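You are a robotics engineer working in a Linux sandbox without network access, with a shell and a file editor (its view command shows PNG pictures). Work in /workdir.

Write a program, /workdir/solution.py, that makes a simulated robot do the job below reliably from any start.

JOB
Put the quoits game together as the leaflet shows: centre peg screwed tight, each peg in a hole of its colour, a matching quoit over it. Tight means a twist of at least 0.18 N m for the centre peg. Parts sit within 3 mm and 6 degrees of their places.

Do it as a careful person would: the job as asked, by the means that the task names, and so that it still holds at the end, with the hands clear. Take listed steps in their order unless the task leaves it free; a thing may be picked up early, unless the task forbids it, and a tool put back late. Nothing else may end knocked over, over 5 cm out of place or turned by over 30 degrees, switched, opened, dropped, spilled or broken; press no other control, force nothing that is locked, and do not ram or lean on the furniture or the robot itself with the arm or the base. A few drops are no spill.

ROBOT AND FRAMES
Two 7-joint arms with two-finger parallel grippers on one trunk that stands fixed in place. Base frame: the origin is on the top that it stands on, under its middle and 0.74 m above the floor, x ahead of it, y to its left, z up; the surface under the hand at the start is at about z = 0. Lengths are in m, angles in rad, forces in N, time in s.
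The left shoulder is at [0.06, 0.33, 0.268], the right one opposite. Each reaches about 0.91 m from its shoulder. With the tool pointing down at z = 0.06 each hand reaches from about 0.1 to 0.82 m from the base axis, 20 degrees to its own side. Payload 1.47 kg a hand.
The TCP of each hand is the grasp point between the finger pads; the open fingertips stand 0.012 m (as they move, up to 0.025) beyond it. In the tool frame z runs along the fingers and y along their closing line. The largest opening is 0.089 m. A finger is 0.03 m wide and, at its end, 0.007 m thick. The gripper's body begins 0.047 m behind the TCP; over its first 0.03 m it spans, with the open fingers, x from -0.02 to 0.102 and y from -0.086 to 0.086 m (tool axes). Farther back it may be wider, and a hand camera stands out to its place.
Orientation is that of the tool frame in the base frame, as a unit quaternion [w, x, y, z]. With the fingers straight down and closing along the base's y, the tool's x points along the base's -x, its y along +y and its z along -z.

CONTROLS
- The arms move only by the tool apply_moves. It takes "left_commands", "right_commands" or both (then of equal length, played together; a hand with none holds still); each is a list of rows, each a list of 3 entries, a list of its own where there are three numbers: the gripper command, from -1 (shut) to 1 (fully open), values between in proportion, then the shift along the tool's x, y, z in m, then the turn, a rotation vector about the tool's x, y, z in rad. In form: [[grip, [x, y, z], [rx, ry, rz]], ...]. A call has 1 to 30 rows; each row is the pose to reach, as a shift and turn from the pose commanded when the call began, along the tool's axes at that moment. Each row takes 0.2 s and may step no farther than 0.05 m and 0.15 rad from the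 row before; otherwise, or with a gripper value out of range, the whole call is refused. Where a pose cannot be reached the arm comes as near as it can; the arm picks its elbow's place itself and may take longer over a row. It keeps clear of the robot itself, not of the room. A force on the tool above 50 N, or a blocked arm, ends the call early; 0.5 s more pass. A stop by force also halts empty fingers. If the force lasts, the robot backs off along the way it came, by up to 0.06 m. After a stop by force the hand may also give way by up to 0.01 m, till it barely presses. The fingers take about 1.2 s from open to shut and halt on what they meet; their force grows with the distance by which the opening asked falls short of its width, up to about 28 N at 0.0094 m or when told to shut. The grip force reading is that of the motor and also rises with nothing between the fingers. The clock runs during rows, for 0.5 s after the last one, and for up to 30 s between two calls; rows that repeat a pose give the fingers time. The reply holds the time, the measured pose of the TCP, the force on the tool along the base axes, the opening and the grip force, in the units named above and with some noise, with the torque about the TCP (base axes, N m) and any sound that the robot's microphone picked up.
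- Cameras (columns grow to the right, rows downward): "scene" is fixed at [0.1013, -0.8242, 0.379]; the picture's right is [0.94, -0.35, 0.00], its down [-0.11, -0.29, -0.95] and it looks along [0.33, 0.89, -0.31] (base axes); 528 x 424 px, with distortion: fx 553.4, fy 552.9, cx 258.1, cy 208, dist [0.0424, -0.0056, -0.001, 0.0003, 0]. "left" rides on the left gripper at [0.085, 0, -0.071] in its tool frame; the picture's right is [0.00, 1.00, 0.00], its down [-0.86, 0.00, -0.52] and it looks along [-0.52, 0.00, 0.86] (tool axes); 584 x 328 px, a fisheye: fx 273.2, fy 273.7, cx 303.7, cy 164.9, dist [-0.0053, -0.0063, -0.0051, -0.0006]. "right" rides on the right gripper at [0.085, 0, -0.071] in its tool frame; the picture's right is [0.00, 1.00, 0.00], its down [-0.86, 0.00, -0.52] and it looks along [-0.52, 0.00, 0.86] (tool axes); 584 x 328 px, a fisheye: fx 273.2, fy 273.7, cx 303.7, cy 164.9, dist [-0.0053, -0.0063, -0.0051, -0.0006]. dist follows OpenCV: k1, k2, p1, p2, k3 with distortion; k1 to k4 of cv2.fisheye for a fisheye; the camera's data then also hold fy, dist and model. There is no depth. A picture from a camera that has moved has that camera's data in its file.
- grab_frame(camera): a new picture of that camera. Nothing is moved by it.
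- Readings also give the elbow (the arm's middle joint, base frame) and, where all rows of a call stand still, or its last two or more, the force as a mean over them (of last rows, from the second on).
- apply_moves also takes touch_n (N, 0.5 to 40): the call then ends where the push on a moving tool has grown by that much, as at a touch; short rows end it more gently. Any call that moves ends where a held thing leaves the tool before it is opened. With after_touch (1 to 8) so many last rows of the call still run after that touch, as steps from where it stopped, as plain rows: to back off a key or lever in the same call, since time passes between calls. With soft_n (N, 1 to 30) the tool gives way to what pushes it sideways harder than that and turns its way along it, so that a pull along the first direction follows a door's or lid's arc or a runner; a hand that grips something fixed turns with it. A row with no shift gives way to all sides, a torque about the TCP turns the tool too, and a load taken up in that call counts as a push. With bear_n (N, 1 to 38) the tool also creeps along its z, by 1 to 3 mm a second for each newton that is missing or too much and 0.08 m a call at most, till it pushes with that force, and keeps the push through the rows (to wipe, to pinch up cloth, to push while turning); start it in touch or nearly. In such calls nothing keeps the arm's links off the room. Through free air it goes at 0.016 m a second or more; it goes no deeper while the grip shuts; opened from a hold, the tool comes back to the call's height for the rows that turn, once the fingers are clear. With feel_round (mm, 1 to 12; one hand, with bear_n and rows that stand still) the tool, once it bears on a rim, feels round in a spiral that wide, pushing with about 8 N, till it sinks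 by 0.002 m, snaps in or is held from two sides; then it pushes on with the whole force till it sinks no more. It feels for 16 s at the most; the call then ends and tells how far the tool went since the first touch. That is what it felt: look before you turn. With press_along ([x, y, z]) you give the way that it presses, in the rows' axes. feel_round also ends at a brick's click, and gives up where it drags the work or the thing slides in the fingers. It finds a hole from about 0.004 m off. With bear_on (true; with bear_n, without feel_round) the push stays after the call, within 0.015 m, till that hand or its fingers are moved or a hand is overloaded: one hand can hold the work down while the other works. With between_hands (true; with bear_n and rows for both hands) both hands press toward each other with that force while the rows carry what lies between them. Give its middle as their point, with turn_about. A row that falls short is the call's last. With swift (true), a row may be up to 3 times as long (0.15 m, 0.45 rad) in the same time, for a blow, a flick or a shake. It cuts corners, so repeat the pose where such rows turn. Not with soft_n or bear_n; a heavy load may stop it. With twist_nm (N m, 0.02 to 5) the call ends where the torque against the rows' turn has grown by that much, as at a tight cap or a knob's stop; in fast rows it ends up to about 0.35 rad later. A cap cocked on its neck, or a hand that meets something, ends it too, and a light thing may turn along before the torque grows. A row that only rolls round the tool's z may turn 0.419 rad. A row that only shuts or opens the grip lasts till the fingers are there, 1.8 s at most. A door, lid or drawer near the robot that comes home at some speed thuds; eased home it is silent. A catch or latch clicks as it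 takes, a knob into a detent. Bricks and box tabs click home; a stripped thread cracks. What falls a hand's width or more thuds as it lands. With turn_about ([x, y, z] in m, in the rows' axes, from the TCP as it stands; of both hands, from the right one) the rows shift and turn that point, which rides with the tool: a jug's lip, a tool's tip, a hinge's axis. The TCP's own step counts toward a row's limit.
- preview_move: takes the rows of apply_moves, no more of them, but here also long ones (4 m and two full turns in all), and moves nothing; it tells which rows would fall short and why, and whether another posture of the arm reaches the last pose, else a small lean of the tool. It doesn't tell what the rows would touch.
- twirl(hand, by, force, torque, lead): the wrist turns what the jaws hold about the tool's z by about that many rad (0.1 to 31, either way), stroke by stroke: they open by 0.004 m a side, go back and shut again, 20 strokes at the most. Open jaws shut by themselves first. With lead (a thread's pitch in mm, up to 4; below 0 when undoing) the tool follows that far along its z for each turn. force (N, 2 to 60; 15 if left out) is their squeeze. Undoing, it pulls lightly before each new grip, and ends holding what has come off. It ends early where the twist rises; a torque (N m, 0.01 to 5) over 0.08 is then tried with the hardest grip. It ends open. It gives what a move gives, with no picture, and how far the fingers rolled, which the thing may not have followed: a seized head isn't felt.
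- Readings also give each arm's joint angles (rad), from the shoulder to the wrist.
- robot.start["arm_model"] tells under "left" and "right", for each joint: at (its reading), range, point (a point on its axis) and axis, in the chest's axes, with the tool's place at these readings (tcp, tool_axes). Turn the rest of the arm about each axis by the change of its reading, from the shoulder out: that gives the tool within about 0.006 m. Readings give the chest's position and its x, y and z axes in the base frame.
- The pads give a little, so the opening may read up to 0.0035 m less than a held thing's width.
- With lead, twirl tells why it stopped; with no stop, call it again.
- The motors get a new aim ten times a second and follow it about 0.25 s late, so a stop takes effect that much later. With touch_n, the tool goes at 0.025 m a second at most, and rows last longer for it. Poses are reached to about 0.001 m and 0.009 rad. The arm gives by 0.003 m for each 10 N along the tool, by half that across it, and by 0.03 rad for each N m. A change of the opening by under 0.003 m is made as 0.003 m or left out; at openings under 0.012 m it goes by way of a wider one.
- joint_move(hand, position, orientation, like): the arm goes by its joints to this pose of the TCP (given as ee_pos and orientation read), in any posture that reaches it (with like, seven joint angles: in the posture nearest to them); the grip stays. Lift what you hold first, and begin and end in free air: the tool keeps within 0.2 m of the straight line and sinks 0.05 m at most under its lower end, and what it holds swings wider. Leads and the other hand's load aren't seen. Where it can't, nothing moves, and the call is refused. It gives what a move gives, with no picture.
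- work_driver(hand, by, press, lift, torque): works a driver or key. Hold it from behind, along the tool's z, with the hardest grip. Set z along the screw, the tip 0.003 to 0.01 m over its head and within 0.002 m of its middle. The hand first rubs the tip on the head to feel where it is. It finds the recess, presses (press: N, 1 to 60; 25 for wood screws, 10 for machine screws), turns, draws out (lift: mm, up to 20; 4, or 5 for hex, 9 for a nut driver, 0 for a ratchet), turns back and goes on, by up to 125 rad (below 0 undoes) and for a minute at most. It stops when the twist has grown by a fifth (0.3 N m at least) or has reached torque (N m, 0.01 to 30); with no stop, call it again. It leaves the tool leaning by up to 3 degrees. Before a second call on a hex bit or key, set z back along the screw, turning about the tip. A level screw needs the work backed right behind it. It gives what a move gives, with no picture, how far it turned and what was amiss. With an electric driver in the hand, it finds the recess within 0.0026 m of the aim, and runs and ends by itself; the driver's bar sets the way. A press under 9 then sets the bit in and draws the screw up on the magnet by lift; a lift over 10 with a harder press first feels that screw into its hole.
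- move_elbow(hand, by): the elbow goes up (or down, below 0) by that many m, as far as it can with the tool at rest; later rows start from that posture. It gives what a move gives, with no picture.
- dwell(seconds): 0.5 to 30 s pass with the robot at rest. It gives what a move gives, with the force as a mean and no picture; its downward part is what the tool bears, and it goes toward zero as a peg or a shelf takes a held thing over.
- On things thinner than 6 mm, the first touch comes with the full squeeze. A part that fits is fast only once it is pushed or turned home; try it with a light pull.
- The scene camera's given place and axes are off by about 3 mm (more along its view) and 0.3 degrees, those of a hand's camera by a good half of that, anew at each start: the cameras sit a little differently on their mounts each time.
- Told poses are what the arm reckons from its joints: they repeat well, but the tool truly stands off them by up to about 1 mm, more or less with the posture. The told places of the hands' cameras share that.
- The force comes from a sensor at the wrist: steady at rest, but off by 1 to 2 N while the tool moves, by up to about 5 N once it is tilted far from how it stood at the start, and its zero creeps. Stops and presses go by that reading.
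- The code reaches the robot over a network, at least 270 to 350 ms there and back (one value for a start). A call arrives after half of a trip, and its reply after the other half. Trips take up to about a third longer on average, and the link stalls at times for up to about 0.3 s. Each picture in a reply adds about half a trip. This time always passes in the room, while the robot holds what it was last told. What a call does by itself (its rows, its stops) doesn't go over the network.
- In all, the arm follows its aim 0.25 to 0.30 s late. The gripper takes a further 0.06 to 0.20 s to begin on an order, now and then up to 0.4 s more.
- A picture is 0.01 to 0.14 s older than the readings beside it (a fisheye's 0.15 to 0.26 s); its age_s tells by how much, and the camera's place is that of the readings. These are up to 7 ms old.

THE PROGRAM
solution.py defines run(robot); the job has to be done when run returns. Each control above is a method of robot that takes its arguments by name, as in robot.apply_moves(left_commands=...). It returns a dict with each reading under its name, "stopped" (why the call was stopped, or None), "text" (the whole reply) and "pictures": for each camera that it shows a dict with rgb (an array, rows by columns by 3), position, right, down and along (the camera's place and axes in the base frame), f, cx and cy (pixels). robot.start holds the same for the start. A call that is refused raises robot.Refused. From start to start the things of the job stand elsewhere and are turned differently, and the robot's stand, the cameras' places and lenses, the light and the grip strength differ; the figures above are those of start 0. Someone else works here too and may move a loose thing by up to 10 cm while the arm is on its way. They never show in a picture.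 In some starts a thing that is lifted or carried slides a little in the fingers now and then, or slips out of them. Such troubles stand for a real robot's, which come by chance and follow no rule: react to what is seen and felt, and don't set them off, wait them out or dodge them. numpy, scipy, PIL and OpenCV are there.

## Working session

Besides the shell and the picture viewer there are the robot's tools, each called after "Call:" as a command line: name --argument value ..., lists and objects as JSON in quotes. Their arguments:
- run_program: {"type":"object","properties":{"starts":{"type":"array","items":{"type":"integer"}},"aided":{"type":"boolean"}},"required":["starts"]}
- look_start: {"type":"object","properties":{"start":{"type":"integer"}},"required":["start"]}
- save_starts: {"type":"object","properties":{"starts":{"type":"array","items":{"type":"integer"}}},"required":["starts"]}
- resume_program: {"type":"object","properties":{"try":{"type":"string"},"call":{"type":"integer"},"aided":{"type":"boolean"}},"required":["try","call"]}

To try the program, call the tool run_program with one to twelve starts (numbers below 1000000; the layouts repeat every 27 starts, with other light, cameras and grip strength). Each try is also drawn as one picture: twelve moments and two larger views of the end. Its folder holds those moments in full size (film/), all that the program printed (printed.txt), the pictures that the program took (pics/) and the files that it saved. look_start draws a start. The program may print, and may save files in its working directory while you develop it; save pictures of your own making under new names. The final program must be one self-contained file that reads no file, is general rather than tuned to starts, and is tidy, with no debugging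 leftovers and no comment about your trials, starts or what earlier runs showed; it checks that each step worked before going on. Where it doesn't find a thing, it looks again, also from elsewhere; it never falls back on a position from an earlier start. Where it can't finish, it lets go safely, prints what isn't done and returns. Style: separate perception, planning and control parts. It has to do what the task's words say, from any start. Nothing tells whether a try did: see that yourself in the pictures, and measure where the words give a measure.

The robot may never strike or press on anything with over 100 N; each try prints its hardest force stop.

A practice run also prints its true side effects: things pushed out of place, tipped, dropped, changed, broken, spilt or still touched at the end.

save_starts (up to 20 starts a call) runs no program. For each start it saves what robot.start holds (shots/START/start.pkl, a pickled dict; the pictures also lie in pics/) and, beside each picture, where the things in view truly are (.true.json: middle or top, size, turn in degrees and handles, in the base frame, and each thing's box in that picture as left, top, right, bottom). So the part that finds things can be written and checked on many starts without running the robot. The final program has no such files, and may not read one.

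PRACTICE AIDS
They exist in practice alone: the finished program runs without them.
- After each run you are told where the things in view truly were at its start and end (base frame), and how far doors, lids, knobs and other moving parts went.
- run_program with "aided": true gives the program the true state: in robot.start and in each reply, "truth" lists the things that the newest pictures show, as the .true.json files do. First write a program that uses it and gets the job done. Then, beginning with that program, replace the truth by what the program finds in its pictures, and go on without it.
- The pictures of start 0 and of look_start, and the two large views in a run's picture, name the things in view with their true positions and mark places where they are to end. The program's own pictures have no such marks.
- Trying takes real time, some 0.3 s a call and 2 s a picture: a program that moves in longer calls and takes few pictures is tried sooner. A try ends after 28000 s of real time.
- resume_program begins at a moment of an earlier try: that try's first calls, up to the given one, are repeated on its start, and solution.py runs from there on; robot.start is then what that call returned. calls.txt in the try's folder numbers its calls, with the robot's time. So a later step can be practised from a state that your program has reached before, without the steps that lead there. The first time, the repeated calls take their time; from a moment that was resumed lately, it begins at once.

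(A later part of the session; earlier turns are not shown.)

```bash
cd /workdir; ls; wc -l src/*; cat build.sh; cat src/00_head* src/10_arm*
```

```text
build.sh
pics
runs
shots
solution.py
src
start0
tmp
   104 src/00_head.py
   170 src/10_arm.py
   199 src/20_parts.py
   151 src/30_view.py
   169 src/40_search.py
   224 src/50_edges.py
   221 src/55_scene.py
   416 src/60_plan.py
   143 src/70_site.py
   124 src/80_body.py
   353 src/85_work.py
   203 src/90_job.py
  2477 total
#!/bin/bash
# concatenates the modules; "./build.sh dev" appends the practice harness
cd /workdir
python3 - "$@" <<'P'
import sys,glob
parts=[open(f).read().strip('\n') for f in sorted(glob.glob('src/[0-9]*.py'))]
text='\n\n\n'.join(parts)+'\n'
open('tmp/sol.py','w').write(text)
if len(sys.argv)>1:
    for extra in sys.argv[1:]:
        if extra!='final': text+='\n\n'+open(f'tmp/{extra}.py').read()
    open('solution.py','w').write(text)
P
"""Assembles the quoits game with two arms and their hand cameras.

The file has four parts:
  MODELS      sizes of the game's parts, and the arms' kinematics and shapes
  PERCEPTION  colours, search for the parts and the room, exact poses from edges
  PLANNING    clearances, postures, paths, grasps and the place to build on
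  CONTROL     moves, checked steps and the order of the job

Lengths are in m, angles in rad, forces in N. A pose is a 4 x 4 matrix, in the
base frame unless its name says otherwise.
"""
import copy
from contextlib import suppress
from dataclasses import dataclass, field, replace

import cv2
import numpy as np
from scipy import ndimage
from scipy.spatial.transform import Rotation

HANDS = ("left", "right")
UP = np.array([0.0, 0.0, 1.0])


class Trouble(Exception):
    """A step could not be done, or did not work."""


class NoWay(Trouble):
    """An arm has no free way to where it should go, or the robot refuses it."""


# =============================================================================
# MODELS
# =============================================================================

def wrap(angle, period=2 * np.pi):
    return (angle + period / 2) % period - period / 2


def unit(vector):
    return vector / (np.linalg.norm(vector, axis=-1, keepdims=True) + 1e-12)


def shift(x=0.0, y=0.0, z=0.0):
    pose = np.eye(4)
    pose[:3, 3] = x, y, z
    return pose


def turn(x=0.0, y=0.0, z=0.0):
    pose = np.eye(4)
    pose[:3, :3] = Rotation.from_rotvec([x, y, z]).as_matrix()
    return pose


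def flat_pose(x, y, yaw=0.0, z=0.0):
    return shift(x, y, z) @ turn(z=yaw)


def inverse(pose):
    return np.linalg.inv(pose)


def carry(pose, points):
    """Points given in a pose's frame, in the frame that the pose is given in."""
    return np.asarray(points, float) @ pose[:3, :3].T + pose[:3, 3]


def rotvec(pose):
    return Rotation.from_matrix(pose[..., :3, :3]).as_rotvec()


def heading(pose):
    return np.arctan2(pose[1, 0], pose[0, 0])


def lean(pose):
    """Angle between a pose's z and the vertical."""
    return np.arccos(np.clip(pose[2, 2], -1, 1))


def apart(pose, other):
    """Distance between two poses, seen from above."""
    return np.hypot(*(pose[:2, 3] - other[:2, 3]))


def circle(radius, z=0.0, count=24, x=0.0):
    angles = np.arange(count) * 2 * np.pi / count
    return np.c_[x + radius * np.cos(angles), radius * np.sin(angles), np.full(count, z)]


def lattice(xs, ys, zs):
    return np.stack(np.meshgrid(xs, ys, zs, indexing="ij"), -1).reshape(-1, 3).astype(float)


def balls(points, radius):
    """Spheres as rows of x, y, z and radius."""
    points = np.atleast_2d(points)
    return np.c_[points, np.full(len(points), radius)]


def moved_balls(pose, spheres):
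    return np.c_[carry(pose, spheres[:, :3]), spheres[:, 3]]
# ---- The robot --------------------------------------------------------------

FULL_GAP = 0.0887
TOOL_DOWN = np.diag([1.0, -1.0, -1.0, 1.0])
EYE = np.array([0.085, 0.0, -0.071])  # the hand camera, in the tool frame
GAZE = np.array([-0.36, 0.0, 0.93])  # a way in which it sees past the fingertips
JOINT_AXES = np.array([[0, 0, 1], [0, 1, 0]] * 3 + [[0, 0, 1]], float)
# Capsules round the right arm's links (the left arm is its mirror image), with all joints
# at zero and seen from the shoulder: number of joints before the link, two ends, radius.
LINK_CAPSULES = (
    (0, (0, 0, -0.245), (0, 0, -0.12), 0.056),
    (1, (0, 0, -0.08), (0, 0, -0.04), 0.054),
    (1, (0, -0.015, 0), (0, 0.03, 0), 0.057),
    (2, (0, 0.08, -0.005), (0, 0.08, 0.12), 0.054),
    (2, (0, 0.04, 0.115), (0, 0, 0.115), 0.054),
    (2, (0, 0, 0.155), (0, 0, 0.195), 0.05),
    (3, (0.02, 0.015, 0.235), (0.0525, 0.035, 0.293), 0.047),
    (3, (0.0525, 0, 0.293), (0.0525, -0.035, 0.293), 0.047),
    (4, (0.0525, -0.068, 0.293), (-0.025, -0.068, 0.385), 0.046),
    (4, (-0.025, -0.01, 0.385), (-0.025, 0, 0.49), 0.045),
    (5, (-0.025, -0.015, 0.525), (-0.025, -0.06, 0.58), 0.038),
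    (5, (-0.025, -0.055, 0.615), (-0.025, -0.05, 0.64), 0.042),
    (6, (-0.025, 0.022, 0.6355), (-0.065, 0, 0.6355), 0.046),
    (6, (-0.101, 0, 0.63), (-0.101, 0, 0.72), 0.046),
)


def tool_down(yaw, pitch=0.0):
    """Fingers down with the camera toward `yaw`, then tilted so that the camera's side rises."""
    return turn(z=yaw) @ TOOL_DOWN @ turn(y=pitch)


def finger_reach(gap):
    """How far the fingertips stand beyond the TCP; the linkage lengthens as it shuts."""
    return np.sqrt(0.055 ** 2 - (0.0355 - (FULL_GAP - gap) / 2) ** 2) - 0.030


def hand_balls(gap):
    """Spheres round the gripper at this opening, in the tool frame."""
    pad, tip = gap / 2, finger_reach(gap)
    knuckle = np.array([0, pad + 0.012, tip - 0.042])
    joint = np.array([0, pad + 0.046, tip - 0.068])
    finger = np.vstack([
        balls(lattice([-0.012, -0.004, 0.004, 0.012], [pad + 0.0035], [tip - 0.004]), 0.0045),
        balls(lattice([-0.01, 0, 0.01], [pad + 0.006], [tip - 0.016, tip - 0.03]), 0.007),
        balls([knuckle, (knuckle + [0, 0.02, -0.055]) / 2], 0.013),
        balls(np.linspace(knuckle, joint, 4)[1:], 0.01),
        balls((joint + [0, 0.04, -0.1]) / 2, 0.012)])
    return np.vstack([
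        finger, finger * [1, -1, 1, 1],
        balls(lattice([0], [-0.034, 0, 0.034], [-0.069]), 0.024),
        balls(lattice([0], [-0.02, 0.02], [-0.1, -0.14]), 0.04),
        balls([-0.04, 0, -0.1], 0.026),
        balls([0.055, 0, -0.11], 0.024),
        balls([0.093, 0, -0.083], 0.03)])


class Arm:
    """Kinematics and shape of one arm; all methods work on stacks of postures."""

    def __init__(self, start, hand):
        model = start["arm_model"][hand]
        chest = np.eye(4)
        chest[:3, :3], chest[:3, 3] = np.transpose(start["chest axes"]), start["chest position"]
        self.limits = np.array(model["range"])
        points, axes, undo = [], [], chest
        for point, axis, angle in zip(model["point"], model["axis"], model["at"]):
            axis = unit(np.array(axis))
            points.append(carry(undo, point))
            axes.append(undo[:3, :3] @ axis)
            undo = undo @ shift(*point) @ turn(*(-angle * axis)) @ inverse(shift(*point))
        tool = shift(*model["tcp"])
        tool[:3, :3] = Rotation.from_matrix(np.transpose(model["tool_axes"])).as_matrix()
        self.points, self.axes, self.rest_tool = np.array(points), np.array(axes), undo @ tool
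        self.signs = np.sign(np.sum(self.axes * JOINT_AXES, axis=1))
        self.shoulder = np.r_[self.points[0, :2], self.points[1, 2]]
        in_plane = np.array([1.0, 0.0, 1.0])
        self.upper_arm = (self.points[3] - self.shoulder) * in_plane
        self.forearm = (self.points[5] - self.points[3]) * in_plane
        self.wrist_to_tcp = (self.rest_tool[:3, 3] - self.points[5]) * in_plane
        self.cross = np.array([np.cross(np.eye(3), axis) for axis in self.axes])
        links, spheres, mirror = [], [], [1, -np.sign(self.shoulder[1]), 1]
        for link, a, b, radius in LINK_CAPSULES:
            count = int(np.linalg.norm(np.subtract(a, b)) / 0.045) + 2
            links += [link] * count
            spheres.append(balls(np.linspace(a, b, count) * mirror + self.shoulder, radius))
        self.ball_link, self.link_balls = np.array(links), np.vstack(spheres)

    def frames(self, postures):
        """Motion of the base and of each link away from the zero posture."""
        angles = np.atleast_2d(postures)[..., None, None]
        steps = np.zeros((len(angles), 7, 4, 4))
        steps[..., :3, :3] = np.eye(3) + np.sin(angles) * self.cross + (1 - np.cos(angles)) * (self.cross @ self.cross)
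        steps[..., :3, 3] = self.points - (steps[..., :3, :3] @ self.points[..., None])[..., 0]
        steps[..., 3, 3] = 1
        frames = np.tile(np.eye(4), (len(angles), 8, 1, 1))
        for joint in range(7):
            frames[:, joint + 1] = frames[:, joint] @ steps[:, joint]
        return frames

    def tool(self, postures):
        return self.frames(postures)[:, 7] @ self.rest_tool

    def spheres(self, postures, tool_balls):
        """Centres and radii of the links' spheres, followed by those that ride on the tool."""
        frames = self.frames(postures)
        links, tool = frames[:, self.ball_link], frames[:, 7] @ self.rest_tool
        on_links = (links[..., :3, :3] @ self.link_balls[:, :3, None])[..., 0] + links[..., :3, 3]
        on_tool = tool_balls[:, :3] @ tool[:, :3, :3].transpose(0, 2, 1) + tool[:, None, :3, 3]
        return np.concatenate([on_links, on_tool], axis=1), np.r_[self.link_balls[:, 3], tool_balls[:, 3]]

    def follow(self, postures, targets, rounds=12):
        """Postures at the target poses with the least joint motion, and what is still missing."""
        postures = np.array(np.atleast_2d(postures), float)
        for _ in range(rounds):
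            frames = self.frames(postures)
            tool = frames[:, 7] @ self.rest_tool
            error = np.hstack([targets[..., :3, 3] - tool[:, :3, 3],
                               0.3 * rotvec(targets[..., :3, :3] @ tool[:, :3, :3].transpose(0, 2, 1))])
            if np.abs(error).max() < 2e-4:
                break
            axes = (frames[:, :7, :3, :3] @ self.axes[..., None])[..., 0]
            points = (frames[:, :7, :3, :3] @ self.points[..., None])[..., 0] + frames[:, :7, :3, 3]
            jacobian = np.concatenate([np.cross(axes, tool[:, None, :3, 3] - points), 0.3 * axes], axis=2)
            normal = jacobian.transpose(0, 2, 1) @ jacobian + 1e-4 * np.eye(6)
            step = (jacobian @ np.linalg.solve(normal, error[..., None]))[..., 0]
            postures += step * np.minimum(1, 0.25 / (np.abs(step).max(axis=1, keepdims=True) + 1e-9))
        return postures, np.linalg.norm(error, axis=1)

    def _reach_wrist(self, poses, twist, roll):
        """Joints 1, 2 and 4 for given joints 3 and 7, and by how much the wrist's axes then fail to meet."""
        axes = poses[..., :3, :3] @ self.rest_tool[:3, :3].T
        cos, sin = np.cos(roll)[..., None], np.sin(roll)[..., None]
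        x6, y6 = axes[..., 0] * cos - axes[..., 1] * sin, axes[..., 0] * sin + axes[..., 1] * cos
        wrist = poses[..., :3, 3] - self.shoulder - x6 * self.wrist_to_tcp[0] - axes[..., 2] * self.wrist_to_tcp[2]
        (ux, _, uz), (fx, _, fz) = self.upper_arm, self.forearm
        upper, fore = np.hypot(ux, uz), np.hypot(fx, fz)
        bend = (np.sum(wrist ** 2, axis=-1) - upper ** 2 - fore ** 2) / (2 * upper * fore)
        q4 = np.arccos(np.clip(bend, -1, 1)) + np.arctan2(ux, uz) - np.arctan2(fx, fz)
        out, high = ux + fx * np.cos(q4) + fz * np.sin(q4), uz - fx * np.sin(q4) + fz * np.cos(q4)
        span = np.hypot(out * np.cos(twist), high)
        polar = np.arccos(np.clip(wrist[..., 2] / span, -1, 1))
        q2 = polar - np.arctan2(out * np.cos(twist), high)
        q1 = np.arctan2(wrist[..., 1], wrist[..., 0]) - np.arctan2(out * np.sin(twist), span * np.sin(polar))
        x, y, z = np.sin(q4) * np.cos(twist), np.sin(q4) * np.sin(twist), np.cos(q4)
        x, z = x * np.cos(q2) + z * np.sin(q2), z * np.cos(q2) - x * np.sin(q2)
        z5 = np.stack([x * np.cos(q1) - y * np.sin(q1), x * np.sin(q1) + y * np.cos(q1), z], axis=-1)
        return q1, q2, q4, np.sum(z5 * y6, axis=-1)

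    def postures(self, poses, twists=(0.0,)):
        """Elbow-up postures that reach the poses, and for each the index of its pose."""
        poses, twists, rolls = np.asarray(poses), np.asarray(twists), np.linspace(-np.pi, np.pi, 37)
        miss = self._reach_wrist(poses[:, None, None], twists[None, :, None], rolls[None, None, :])[3]
        index, which, cell = np.nonzero(miss[..., :-1] * miss[..., 1:] < 0)
        if not len(index):
            return np.zeros((0, 7)), index
        before, after = miss[index, which, cell], miss[index, which, cell + 1]
        roll = rolls[cell] + (rolls[1] - rolls[0]) * before / (before - after)
        q1, q2, q4, _ = self._reach_wrist(poses[index], twists[which], roll)
        found = np.c_[wrap(q1), q2, twists[which], q4, 0 * q1, 0 * q1, roll]
        rest = (self.frames(found * self.signs)[:, 4, :3, :3].transpose(0, 2, 1) @ poses[index, :3, :3]
                @ self.rest_tool[:3, :3].T @ Rotation.from_euler("z", -roll[:, None]).as_matrix())
        found[:, 4], found[:, 5] = np.arctan2(-rest[:, 0, 1], rest[:, 1, 1]), np.arctan2(-rest[:, 2, 0], rest[:, 2, 2])
        found *= self.signs
        near = np.linalg.norm(self.tool(found)[:, :3, 3] - poses[index, :3, 3], axis=1) < 0.01
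        good = near & self.within_limits(found)
        return found[good], index[good]

    def within_limits(self, postures, margin=0.1):
        return np.all((postures > self.limits[:, 0] + margin) & (postures < self.limits[:, 1] - margin), axis=-1)
```

```bash
cd /workdir; cat src/20_parts* src/30_view* src/40_search*
```

```text
# ---- The game ---------------------------------------------------------------
# A bar's, a quoit's and the holder's frame lies in the middle of its underside, x along
# its length. A peg's frame lies in its lower end, z toward its head.

BAR = (0.270, 0.045, 0.020)
HOLE_OFFSET, DISC_RADIUS = 0.108, 0.0188
STUD_TOP, STUD_HOLE_RADIUS = 0.032, 0.0045
NOTCH_PLAY = 0.03  # how far the crossed bars can turn against each other
HOLDER = (0.200, 0.050, 0.022)
LEAFLET = (0.420, 0.193, 0.265)
QUOIT_RADIUS, QUOIT_TUBE, ROPE_RADIUS = 0.0357, 0.007, 0.0067
QUOIT_GIVE = 0.0043  # the share by which a quoit flattens for each newton of grip
PEG_LENGTH, PEG_RADIUS, TENON_LENGTH, TENON_RADIUS = 0.096, 0.009, 0.015, 0.006
CENTRE_LENGTH, CENTRE_RADIUS, COLLAR_LENGTH, COLLAR_RADIUS = 0.117, 0.013, 0.018, 0.015
PEG_FOOT = HOLDER[2] - TENON_LENGTH


@dataclass
class Solid:
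    """A box, or a cylinder about its z, with rounded edges."""
    pose: np.ndarray
    half: tuple
    rounding: float = 0.0
    cylinder: bool = False

    def distance(self, points):
        local = np.abs((points - self.pose[:3, 3]) @ self.pose[:3, :3])
        if self.cylinder:
            local[..., 0], local[..., 1] = np.hypot(local[..., 0], local[..., 1]), 0
        beyond = np.maximum(local - self.half, 0)
        return np.sqrt(np.einsum("...i,...i", beyond, beyond)) - self.rounding


def block(pose, size):
    return Solid(pose @ shift(z=size[2] / 2), tuple(np.divide(size, 2)))


def post(pose, radius, length):
    return Solid(pose @ shift(z=length / 2), (radius, radius, length / 2), cylinder=True)


@dataclass(eq=False)
class Part:
    kind: str  # "bar", "quoit", "peg", "centre peg" or "holder"
    colour: str
    pose: np.ndarray = field(repr=False)

    @property
    def name(self):
        if self.kind == "bar":
            return "lower bar" if self.colour == "red" else "upper bar"
        return f"{self.colour} {self.kind}" if self.kind in ("quoit", "peg") else self.kind

    @property
    def is_rod(self):
        return self.kind in ("peg", "centre peg")

    @property
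    def lying(self):
        return self.is_rod and lean(self.pose) > 0.8

    @property
    def rod(self):
        """Radius and length of a peg."""
        return (PEG_RADIUS, PEG_LENGTH) if self.kind == "peg" else (CENTRE_RADIUS, CENTRE_LENGTH)

    @property
    def middle(self):
        return carry(self.pose, [0, 0, self.rod[1] / 2 if self.is_rod else 0.01])

    def at(self, pose):
        return Part(self.kind, self.colour, pose)

    def solids(self):
        if self.kind == "bar":
            stud = [post(self.pose, 0.004, STUD_TOP)] if self.colour == "red" else []
            return [block(self.pose, BAR)] + stud
        if self.kind == "holder":
            return [block(self.pose, HOLDER)]
        if self.kind == "quoit":
            return [Solid(self.pose @ shift(z=QUOIT_TUBE), (QUOIT_RADIUS, QUOIT_RADIUS, 0), QUOIT_TUBE, True)]
        return [post(self.pose, *self.rod)]

    def balls(self):
        """Spheres that fill the part, in its own frame."""
        if self.kind == "bar":
            return balls(lattice(np.linspace(-0.126, 0.126, 11), [-0.013, 0.013], [0.01]), 0.01)
        if self.kind == "holder":
            return balls(lattice(np.linspace(-0.09, 0.09, 9), [-0.015, 0.015], [0.011]), 0.011)
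        if self.kind == "quoit":
            return balls(circle(QUOIT_RADIUS, QUOIT_TUBE, 24), QUOIT_TUBE)
        radius, length = self.rod
        return balls(lattice([0], [0], np.linspace(radius, length - radius, 9)), radius)

    def placed_balls(self):
        return moved_balls(self.pose, self.balls())


def on_the_cross(part):
    """Whether this is a quoit that lies on the bars, not on the table."""
    return part.kind == "quoit" and part.pose[2, 3] > 0.01


def lying_pose(part, x=0.0, y=0.0, yaw=0.0):
    """A peg on the table with its middle at x, y and its head toward `yaw`."""
    radius, length = part.rod
    sag = (COLLAR_RADIUS - CENTRE_RADIUS) / 0.09 if part.kind == "centre peg" else 0.0
    return flat_pose(x, y, yaw, radius + sag * length / 2) @ turn(y=np.pi / 2 + sag) @ shift(z=-length / 2)


def nearest_same(part, goal, pose):
    """The pose that looks like `goal` and takes the least turning from `pose`."""
    relative = inverse(goal) @ pose
    yaw = np.arctan2(relative[1, 0] - relative[0, 1], relative[0, 0] + relative[1, 1])
    return goal @ turn(z=yaw - wrap(yaw, np.pi) if part.kind == "bar" else yaw)


@dataclass(eq=False)
class Seat:
    """A place for a part: on a bar, with which it moves, or on the table."""
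    name: str
    local: np.ndarray = field(repr=False)
    bar: Part = None
    part: Part = None

    @property
    def pose(self):
        return self.local if self.bar is None else self.bar.pose @ self.local


def seats_of(lower, upper):
    """The seats of the game, in the leaflet's order."""
    ends = [(bar, side) for bar in (lower, upper) for side in (1, -1)]
    return ([Seat("lower bar", np.eye(4), lower), Seat("upper bar", turn(z=np.pi / 2), lower),
             Seat("centre peg", shift(z=BAR[2]), lower)]
            + [Seat(f"{bar.colour} peg", shift(side * HOLE_OFFSET, 0, BAR[2] - TENON_LENGTH), bar) for bar, side in ends]
            + [Seat(f"{bar.colour} quoit", shift(side * HOLE_OFFSET, 0, BAR[2]), bar) for bar, side in ends])


def game_parts():
    """All parts of the game, in the order of the seats."""
    kinds = [("bar", "red"), ("bar", "blue"), ("centre peg", "yellow")]
    kinds += [(kind, colour) for kind in ("peg", "quoit") for colour in ("red", "red", "blue", "blue")]
    return [Part(kind, colour, shift(z=PEG_FOOT if kind == "peg" else 0.0)) for kind, colour in kinds]


def finished_game(site):
    """All parts of the game in their places, with the lower bar at this pose."""
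    parts = game_parts()
    parts[0].pose = site
    for part, seat in zip(parts, seats_of(*parts[:2])):
        part.pose = seat.pose
    return parts


def mast_balls():
    return np.vstack([balls([0, 0, 0.02], 0.055), balls(lattice([-0.09, -0.05, 0, 0.05], [0], [0.09]), 0.035),
                      balls(np.linspace([-0.015, 0, 0.1], [-0.19, 0, 1.0], 30), 0.025)])


def mast_solids():
    slope = -0.2
    return [post(shift(), 0.052, 0.045), post(shift(-0.02), 0.04, 0.09),
            block(shift(-0.0175, 0, 0.08), (0.19, 0.06, 0.035)),
            post(shift(-0.015, 0, 0.1) @ turn(y=slope), 0.022, 0.45),
            post(shift(-0.015, 0, 0.1) @ turn(y=slope) @ shift(z=0.42), 0.03, 0.45),
            block(shift(-0.17, 0, 0.88), (0.24, 0.26, 0.25))]


def foot_solids(arm):
    """An arm's flange and its cable plugs."""
    x, y, _ = arm.shoulder
    return [post(shift(x, y), 0.065, 0.012), block(shift(x - 0.07, y), (0.06, 0.05, 0.06))]


@dataclass
class Room:
    """The table, whose frame has its y toward the wall, and the leaflet, which faces away from its y."""
    table: np.ndarray
    half_size: np.ndarray
    leaflet: np.ndarray

    def solids(self):
        width, depth, height = LEAFLET
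        face = self.leaflet @ shift(z=height / 2) @ turn(x=np.arctan2(height, depth))
        return [block(self.table @ shift(0, self.half_size[1] + 0.26, -0.5), (6.0, 0.5, 3.0)),
                Solid(face, (width / 2, np.hypot(depth, height) / 2, 0.002), 0.012),
                block(self.leaflet @ shift(y=depth / 4), (width + 0.02, depth / 2, height / 2)),
                block(self.leaflet, (width + 0.02, depth, 0.005))]

    def inset(self, points):
        """How far points lie inside the table's edge."""
        local = carry(inverse(self.table), points)[..., :2]
        return np.min(self.half_size - np.abs(local), axis=-1)

    def is_open(self, points, inset=0.02):
        """Whether points lie on the table and not under the leaflet."""
        local = np.abs(carry(inverse(self.leaflet), points))
        return (self.inset(points) > inset) & ((local[..., 0] > LEAFLET[0] / 2) | (local[..., 1] > LEAFLET[1] / 2))
# =============================================================================
# PERCEPTION
# =============================================================================

# ---- Pictures ---------------------------------------------------------------

COLOURS = ("red", "blue", "yellow", "wood", "brown", "mat", "pale")


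def ramp(value, low, high):
    return np.clip((value - low) / (high - low), 0, 1)


def colour_shares(rgb):
    """How much each pixel has of each of COLOURS. The green mat serves as the white balance."""
    log = np.log(cv2.GaussianBlur(rgb.astype(np.float32), (0, 0), 0.6) + 8)
    red, blue, light = log[..., 0] - log[..., 1], log[..., 2] - log[..., 1], log.mean(axis=-1)
    green = (red + blue < -0.15) & (red < 0.08) & (blue < 0.1) & (blue > -0.6) & (light > 3.6)
    mat = [np.median(c[green]) for c in (red, blue, light)] if green.mean() > 0.03 else (-0.08, -0.18, 4.7)
    red, blue, light = red - mat[0], blue - mat[1], light - mat[2]
    lit = ramp(light, -2.2, -1.7)
    is_red = ramp(red + np.minimum(blue, 0), 0.55, 0.8)
    is_blue = ramp(blue - 0.5 * np.maximum(red, 0), 0.28, 0.48) * lit
    is_yellow = ramp(-blue - red, -0.02, 0.1) * ramp(-blue, 0.2, 0.3)
    is_wood = ramp(red - blue, 0.12, 0.22) * ramp(red, 0.09, 0.16) * (1 - is_red) * (1 - is_yellow)
    is_brown = is_wood * ramp(red, 0.3, 0.42) * ramp(-light, -0.1, 0.15)
    is_mat = (1 - ramp(np.hypot(red, blue), 0.08, 0.15)) * lit * ramp(-light, -0.6, -0.4)
    is_pale = (1 - ramp(np.hypot(red - 0.12, blue - 0.16), 0.1, 0.2)) * ramp(light, -0.3, 0.1)
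    return np.stack([is_red, is_blue, is_yellow, is_wood, is_brown, is_mat, is_pale], axis=-1).astype(np.float32)


def pixels_at(image, uv):
    """Bilinear samples of an image at any array of pixel positions."""
    flat = uv.reshape(-1, 2).astype(np.float32)
    padded = np.resize(flat, (-(-len(flat) // 1024), 1024, 2))
    image = image.reshape(image.shape[:2] + (-1,))
    values = [cv2.remap(image[..., k:k + 4], padded, None, cv2.INTER_LINEAR).reshape(padded.size // 2, -1)
              for k in range(0, image.shape[2], 4)]
    return np.hstack(values)[:len(flat)].reshape(uv.shape[:-1] + (-1,))


class View:
    """A picture with its camera. `mount` corrects the camera's given pose."""

    def __init__(self, picture, mount=np.eye(4)):
        self.rgb = np.asarray(picture["rgb"], np.float32)
        self.given = shift(*picture["position"])
        axes = np.transpose([picture["right"], picture["down"], picture["along"]])
        self.given[:3, :3] = Rotation.from_matrix(axes).as_matrix()
        self.pose = self.given @ mount
        self.focal = np.array([picture["f"], picture.get("fy", picture["f"])])
        self.centre = np.array([picture["cx"], picture["cy"]])
        self.fisheye = picture.get("model") == "fisheye"
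        self.dist = list(picture.get("dist", [0.0] * 5))
        self.shares = colour_shares(self.rgb)
        rows, columns = np.indices(self.rgb.shape[:2])
        self.offsets = (np.stack([columns, rows], axis=-1) - self.centre) / self.focal
        self.usable = (np.linalg.norm(self.offsets, axis=-1) < 1.0).astype(np.float32)
        self.usable[[0, -1]] = self.usable[:, [0, -1]] = 0

    @property
    def eye(self):
        return self.pose[:3, 3]

    def project(self, points, pose=None):
        pose = self.pose if pose is None else pose
        x, y, z = np.moveaxis((points - pose[:3, 3]) @ pose[:3, :3], -1, 0)
        if self.fisheye:
            k1, k2, k3, k4 = self.dist
            radius = np.hypot(x, y) + 1e-9
            angle = np.minimum(np.arctan2(radius, z), 1.4)
            a2 = angle * angle
            scale = angle * (1 + a2 * (k1 + a2 * (k2 + a2 * (k3 + a2 * k4)))) / radius
            u, v = x * scale, y * scale
        else:
            k1, k2, p1, p2, k3 = self.dist
            z = np.maximum(z, 1e-6)
            x, y = np.clip(x / z, -1.2, 1.2), np.clip(y / z, -1.2, 1.2)
            r2 = x * x + y * y
            scale = 1 + r2 * (k1 + r2 * (k2 + r2 * k3))
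            u, v = x * scale + 2 * p1 * x * y + p2 * (r2 + 2 * x * x), y * scale + p1 * (r2 + 2 * y * y) + 2 * p2 * x * y
        return np.stack([u, v], axis=-1) * self.focal + self.centre

    def hide(self, spheres):
        """Marks the pixels that these spheres cover as unusable."""
        centres, radii = spheres[:, :3], spheres[:, 3]
        offsets = self.offsets[1::3, 1::3]
        size = np.linalg.norm(offsets, axis=-1, keepdims=True)
        angle = size if self.fisheye else np.arctan(size)
        rays = np.concatenate([unit(offsets) * np.sin(angle), np.cos(angle)], axis=-1) @ self.pose[:3, :3].T
        distance = np.linalg.norm(centres - self.eye, axis=1)
        seen = distance > 1.6 * radii
        covered = (rays @ unit(centres[seen] - self.eye).T > np.sqrt(1 - (radii[seen] / distance[seen]) ** 2)).any(axis=-1)
        self.usable = self.usable * (1 - cv2.resize(covered.astype(np.float32), self.usable.shape[::-1]))

    def without(self, parts):
        """The same view with the pixels of these parts left out."""
        view = copy.copy(self)
        if parts:
            view.hide(np.vstack([part.placed_balls() for part in parts]) + [0, 0, 0, 0.003])
        return view

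    def sees(self, points):
        return pixels_at(self.usable, self.project(points))[..., 0] > 0.5

    def sample(self, points):
        """Colour shares at points, and a weight that grows with the picture's detail there."""
        uv = self.project(points)
        distance = np.linalg.norm(points - self.eye, axis=-1)
        detail = (self.eye[2] / distance ** 3) ** 1.5 * (1.0 if self.fisheye else 2.0)
        return pixels_at(self.shares, uv), detail * (pixels_at(self.usable, uv)[..., 0] > 0.5)


def blend(views, points):
    """Weighted mean of what several views show at points, and the summed weight."""
    total, weight = 0.0, 0.0
    for view in views:
        shares, detail = view.sample(points)
        total, weight = total + shares * detail[..., None], weight + detail
    return total / (weight[..., None] + 1e-9), weight


class ColourMap:
    """What several views show on a few level sheets over a square of the table."""
    HEIGHTS = np.array([0.0, 0.01, 0.02, 0.04, 0.065, 0.09, 0.12, 0.15])

    def __init__(self, views, centre, half_size, cell):
        self.views, self.cell = views, cell
        self.xs, self.ys = (np.arange(c - half_size, c + half_size, cell) for c in centre[:2])
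        self.sheets = {}

    def sheet(self, index):
        if index not in self.sheets:
            points = lattice(self.xs, self.ys, [self.HEIGHTS[index]]).reshape(len(self.xs), len(self.ys), 3)
            shares, weight = blend(self.views, points)
            self.sheets[index] = np.dstack([shares, weight]).astype(np.float32)
        return self.sheets[index]

    def sample(self, points):
        level = np.searchsorted((self.HEIGHTS[1:] + self.HEIGHTS[:-1]) / 2, points[..., 2])
        uv = (points[..., [1, 0]] - [self.ys[0], self.xs[0]]) / self.cell
        values = np.zeros(points.shape[:-1] + (len(COLOURS) + 1,), np.float32)
        for index in np.unique(level):
            values[level == index] = pixels_at(self.sheet(index), uv[level == index])
        return values[..., :-1], values[..., -1]

    def places(self, colour, height, least=0.35):
        """Where a sheet shows a colour."""
        sheet = self.sheet(int(np.argmin(np.abs(self.HEIGHTS - height))))
        i, j = np.nonzero(sheet[..., COLOURS.index(colour)] > least)
        return np.c_[self.xs[i], self.ys[j]]
# ---- Search for parts -------------------------------------------------------

@dataclass
class Patch:
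    """Points on or round a part, and the colours that they have to show (or, below zero, must not)."""
    points: np.ndarray
    colours: dict
    floor: float = 0.0  # the score when the colours are wrong
    unseen: float = 0.0  # the score when the patch is hidden

    def score(self, source, poses):
        shares, weight = source.sample(self.points @ poses[:, :3, :3].transpose(0, 2, 1) + poses[:, None, :3, 3])
        gains = np.array([self.colours.get(colour, 0.0) for colour in COLOURS], np.float32)
        seen = weight > 0.05
        mean = np.sum(shares @ gains * seen, axis=1) / np.maximum(seen.sum(axis=1), 1) + (gains.min() < 0)
        return np.where(seen.mean(axis=1) > 0.4, self.floor + (1 - self.floor) * np.clip(mean, 0, 1), self.unseen)


def patches_of(part):
    """What a part looks like where it lies or stands on its own."""
    own, other = {part.colour: 1.0}, {part.colour: -1.0}
    if part.kind == "bar":
        discs = [circle(0.0135, BAR[2], 8, side * HOLE_OFFSET) for side in (1, -1)]
        top = lattice([-0.085, -0.065, -0.04, 0.04, 0.065, 0.085], [-0.016, 0.016], [BAR[2]])
        ends = lattice([-0.15, 0.15], [-0.012, 0.012], [BAR[2]])
        own = {part.colour: 1.5}
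        return [Patch(np.vstack(discs), own), Patch(discs[0], own, unseen=0.8), Patch(discs[1], own, unseen=0.8),
                Patch(top, {"wood": 1.0}), Patch(top * [1, 2.2, 1], {"wood": -1.0}, 0.3, 0.8), Patch(ends, {"wood": -1.0}, 0.5, 0.9)]
    if part.kind == "holder":
        top = lattice(np.linspace(-0.092, 0.092, 9), [-0.017, 0.017], [HOLDER[2]])
        ends = lattice([-0.112, 0.112], [-0.012, 0.012], [HOLDER[2]])
        return [Patch(top, {"brown": 1.0, "red": 0.6, "blue": 0.6}), Patch(top, {"brown": 2.0}),
                Patch(top * [1, 2.2, 1], {"brown": -1.0}, 0.3, 0.8), Patch(ends, {"brown": -1.0}, 0.5, 0.8)]
    if part.kind == "quoit":
        ring = circle(QUOIT_RADIUS, 0.01)
        return [Patch(ring, {part.colour: 2.5}), Patch(ring, {part.colour: 1.0, "wood": 1.0}),
                Patch(circle(0.017, 0.01, 8), {"mat": -1.0 if on_the_cross(part) else 1.0}, 0.3, 0.6),
                Patch(circle(0.051, 0.01, 12), other, 0.3, 0.8)]
    radius, length = part.rod
    if part.lying:
        start = 0.022 if part.kind == "peg" else 0.006
        shaft = lattice([0], [-0.4 * radius, 0.4 * radius], np.linspace(start, length - 0.007, 8))
        foot = {"wood": 1.0} if part.kind == "peg" else own
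        return [Patch(shaft, own), Patch(shaft[[0, 7, 8, 15]], own), Patch(lattice([0], [0], [0.005, 0.009]), foot, 0.4),
                Patch(shaft * [1, 4.6, 1], {"mat": 1.0}, 0.1, 0.6), Patch(lattice([0], [0], [-0.008, length + 0.01]), other, 0.3, 0.7)]
    heights = ColourMap.HEIGHTS - (part.pose[2, 3] if part.kind == "peg" else 0.0)
    on = [Patch(circle(0.5 * radius, z, 4), own) for z in heights[3:6]]
    above = heights[6 if part.kind == "peg" else 7]
    return on + [Patch(circle(radius + 0.009, heights[4], 8), other, 0.3), Patch(circle(0.002, above, 3), other, 0.5, 0.8)]


def likeness(source, part, poses):
    """From 0 to 1: how well the part, at each of the poses, explains what a view or a colour map shows."""
    scores, alive = np.ones(len(poses)), np.arange(len(poses))
    for patch in patches_of(part):
        if len(alive):
            scores[alive] *= patch.score(source, poses[alive])
            alive = alive[scores[alive] > 0.03]
    return scores


def flat_poses(places, yaws, local=np.eye(4)):
    """`local` turned by each of the yaws and moved to each of the places."""
    poses = np.tile([turn(z=yaw) @ local for yaw in yaws], (len(places), 1, 1, 1))
    poses[..., :2, 3] += np.asarray(places)[:, None, :2]
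    return poses.reshape(-1, 4, 4)


def search(colour_map, room, part, least):
    """The places on the table at which the map shows a part like this one, as (score, part)."""
    if part.kind == "bar":
        height, turns, local = BAR[2], 60, shift(-HOLE_OFFSET, 0.0135)
    elif part.kind == "holder":
        height, turns, local = HOLDER[2], 36, shift(y=0.017)
    elif part.kind == "quoit":
        height, turns, local = part.pose[2, 3] + 0.007, 12, shift(QUOIT_RADIUS, 0, part.pose[2, 3])
    elif part.lying:
        height, turns, local = 0.01, 24, lying_pose(part)
    else:
        height, turns, local = 0.065, 1, shift(z=part.pose[2, 3])
    places = colour_map.places(part.colour, height)
    places = places[room.is_open(places @ np.eye(2, 3))]
    if turns > 1 and len(places):
        places = places[np.unique(np.round(places / 0.006), axis=0, return_index=True)[1]]
    if not len(places):
        return []
    poses = flat_poses(places, np.arange(turns) * 2 * np.pi / turns, local)
    scores = likeness(colour_map, part, poses)
    middles = poses[:, :2, :3] @ carry(inverse(part.pose), part.middle) + poses[:, :2, 3]
    found = []
    while scores.max() > least / 2 and len(found) < 8:
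        best = np.argmax(scores)
        found.append(sharpen(colour_map, part.at(poses[best]), turning=turns > 12))
        scores[np.linalg.norm(middles - middles[best], axis=1) < (0.025 if turns == 1 else 0.06)] = 0
    return [item for item in found if item[0] > least]


def sharpen(source, part, turning):
    """Moves a part to the middle of the nearby poses that fit best."""
    for step in (0.003, 0.0015):
        moves = lattice(step * np.arange(-2, 3), step * np.arange(-2, 3), 8 * step * np.arange(-2, 3) if turning else [0])
        centred = shift(*-part.middle[:2]) @ part.pose
        poses = np.array([flat_pose(*move) @ centred for move in moves + [*part.middle[:2], 0]])
        scores = likeness(source, part, poses)
        move = np.average(moves, axis=0, weights=(scores / (scores.max() + 1e-9)) ** 8 + 1e-12)
        part = part.at(flat_pose(*(move + [*part.middle[:2], 0])) @ centred)
    return scores.max(), part


# ---- Search for the table and the leaflet -----------------------------------

def find_table(colour_map):
    """Pose and half size of the rectangle round the mat on which the robot stands."""
    sheet = colour_map.sheet(0)
    mat = ndimage.binary_opening(sheet[..., COLOURS.index("mat")] > 0.6, iterations=3)
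    labels, count = ndimage.label(mat)
    places = lattice(colour_map.xs, colour_map.ys, [0]).reshape(*mat.shape, 3)
    close = np.linalg.norm(places - [0.2, 0, 0], axis=-1) < 0.4
    if not (mat & close).any():
        raise Trouble("the table is not in view")
    mat = labels == np.argmax(np.bincount(labels[mat & close], minlength=count + 1))
    rim = places[ndimage.binary_dilation(mat, iterations=5) & (sheet[..., COLOURS.index("wood")] > 0.4)]

    def straightness(yaw):
        cells = np.round((carry(turn(z=-yaw), rim)[:, :2] + 3) / (2 * colour_map.cell)).astype(int)
        return sum(np.sum(np.bincount(cells[:, axis]) ** 3.0) for axis in (0, 1))

    frame = turn(z=max(np.radians(np.arange(0, 90, 0.5)), key=straightness))
    low, high = np.percentile(carry(frame.T, places[mat])[:, :2], [0.2, 99.8], axis=0)
    return frame @ shift(*(low + high) / 2), (high - low) / 2


def leaflet_likeness(views, poses):
    """The leaflet's face is pale and hides the mat from every view; mat shows close round its foot."""
    width, depth, height = LEAFLET

    def on_face(xs, rises):
        return lattice(xs, [0], rises) @ [[1, 0, 0], [0, 1, 0], [0, depth, height]] - [0, depth / 2, 0]

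    def most(points, colour):
        points = points @ poses[:, :3, :3].transpose(0, 2, 1) + poses[:, None, :3, 3]
        samples = [view.sample(points) for view in views]
        return np.max([shares[..., COLOURS.index(colour)] * (weight > 0.1) for shares, weight in samples], axis=0).mean(axis=1)

    across, inner, outer = np.linspace(-0.2, 0.2, 7), width / 2 - 0.008, width / 2 + 0.012
    foot, sides = on_face(across, [0.025]), on_face([-inner, inner], [0.05, 0.15, 0.3])
    return ((1 - most(foot, "mat")) * most(foot, "pale") * (1 - most(sides, "mat")) * (0.3 + 0.7 * most(sides, "pale"))
            * most(lattice(across, [-depth / 2 - 0.012], [0]), "mat")
            * (0.3 + 0.7 * most(on_face([-outer, outer], [0.05, 0.15, 0.3]), "mat")))


def find_room(colour_map):
    """The leaflet stands with its back to the wall, along one of the table's sides."""
    table, half_size = find_table(colour_map)
    best = (0.0, None)
    for quarter in range(4):
        frame, half = table @ turn(z=quarter * np.pi / 2), np.roll(half_size, quarter)
        places = lattice(np.arange(0.15 - half[0], half[0] - 0.15, 0.02), half[1] - np.arange(0.06, 0.24, 0.012), [0])
        poses = frame @ flat_poses(places, np.radians([-8, -4, 0, 4, 8]))
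        if len(poses):
            leaflet = poses[np.argmax(leaflet_likeness(colour_map.views, poses))]
            steps = np.arange(-3, 4)
            poses = leaflet @ flat_poses(lattice(0.005 * steps, 0.003 * steps, [0]), 0.015 * steps)
            scores = leaflet_likeness(colour_map.views, poses)
            if scores.max() > best[0]:
                best = (scores.max(), Room(frame, half, poses[np.argmax(scores)]))
    if best[0] < 0.15:
        raise Trouble("the leaflet is not in view")
    return best[1]
```

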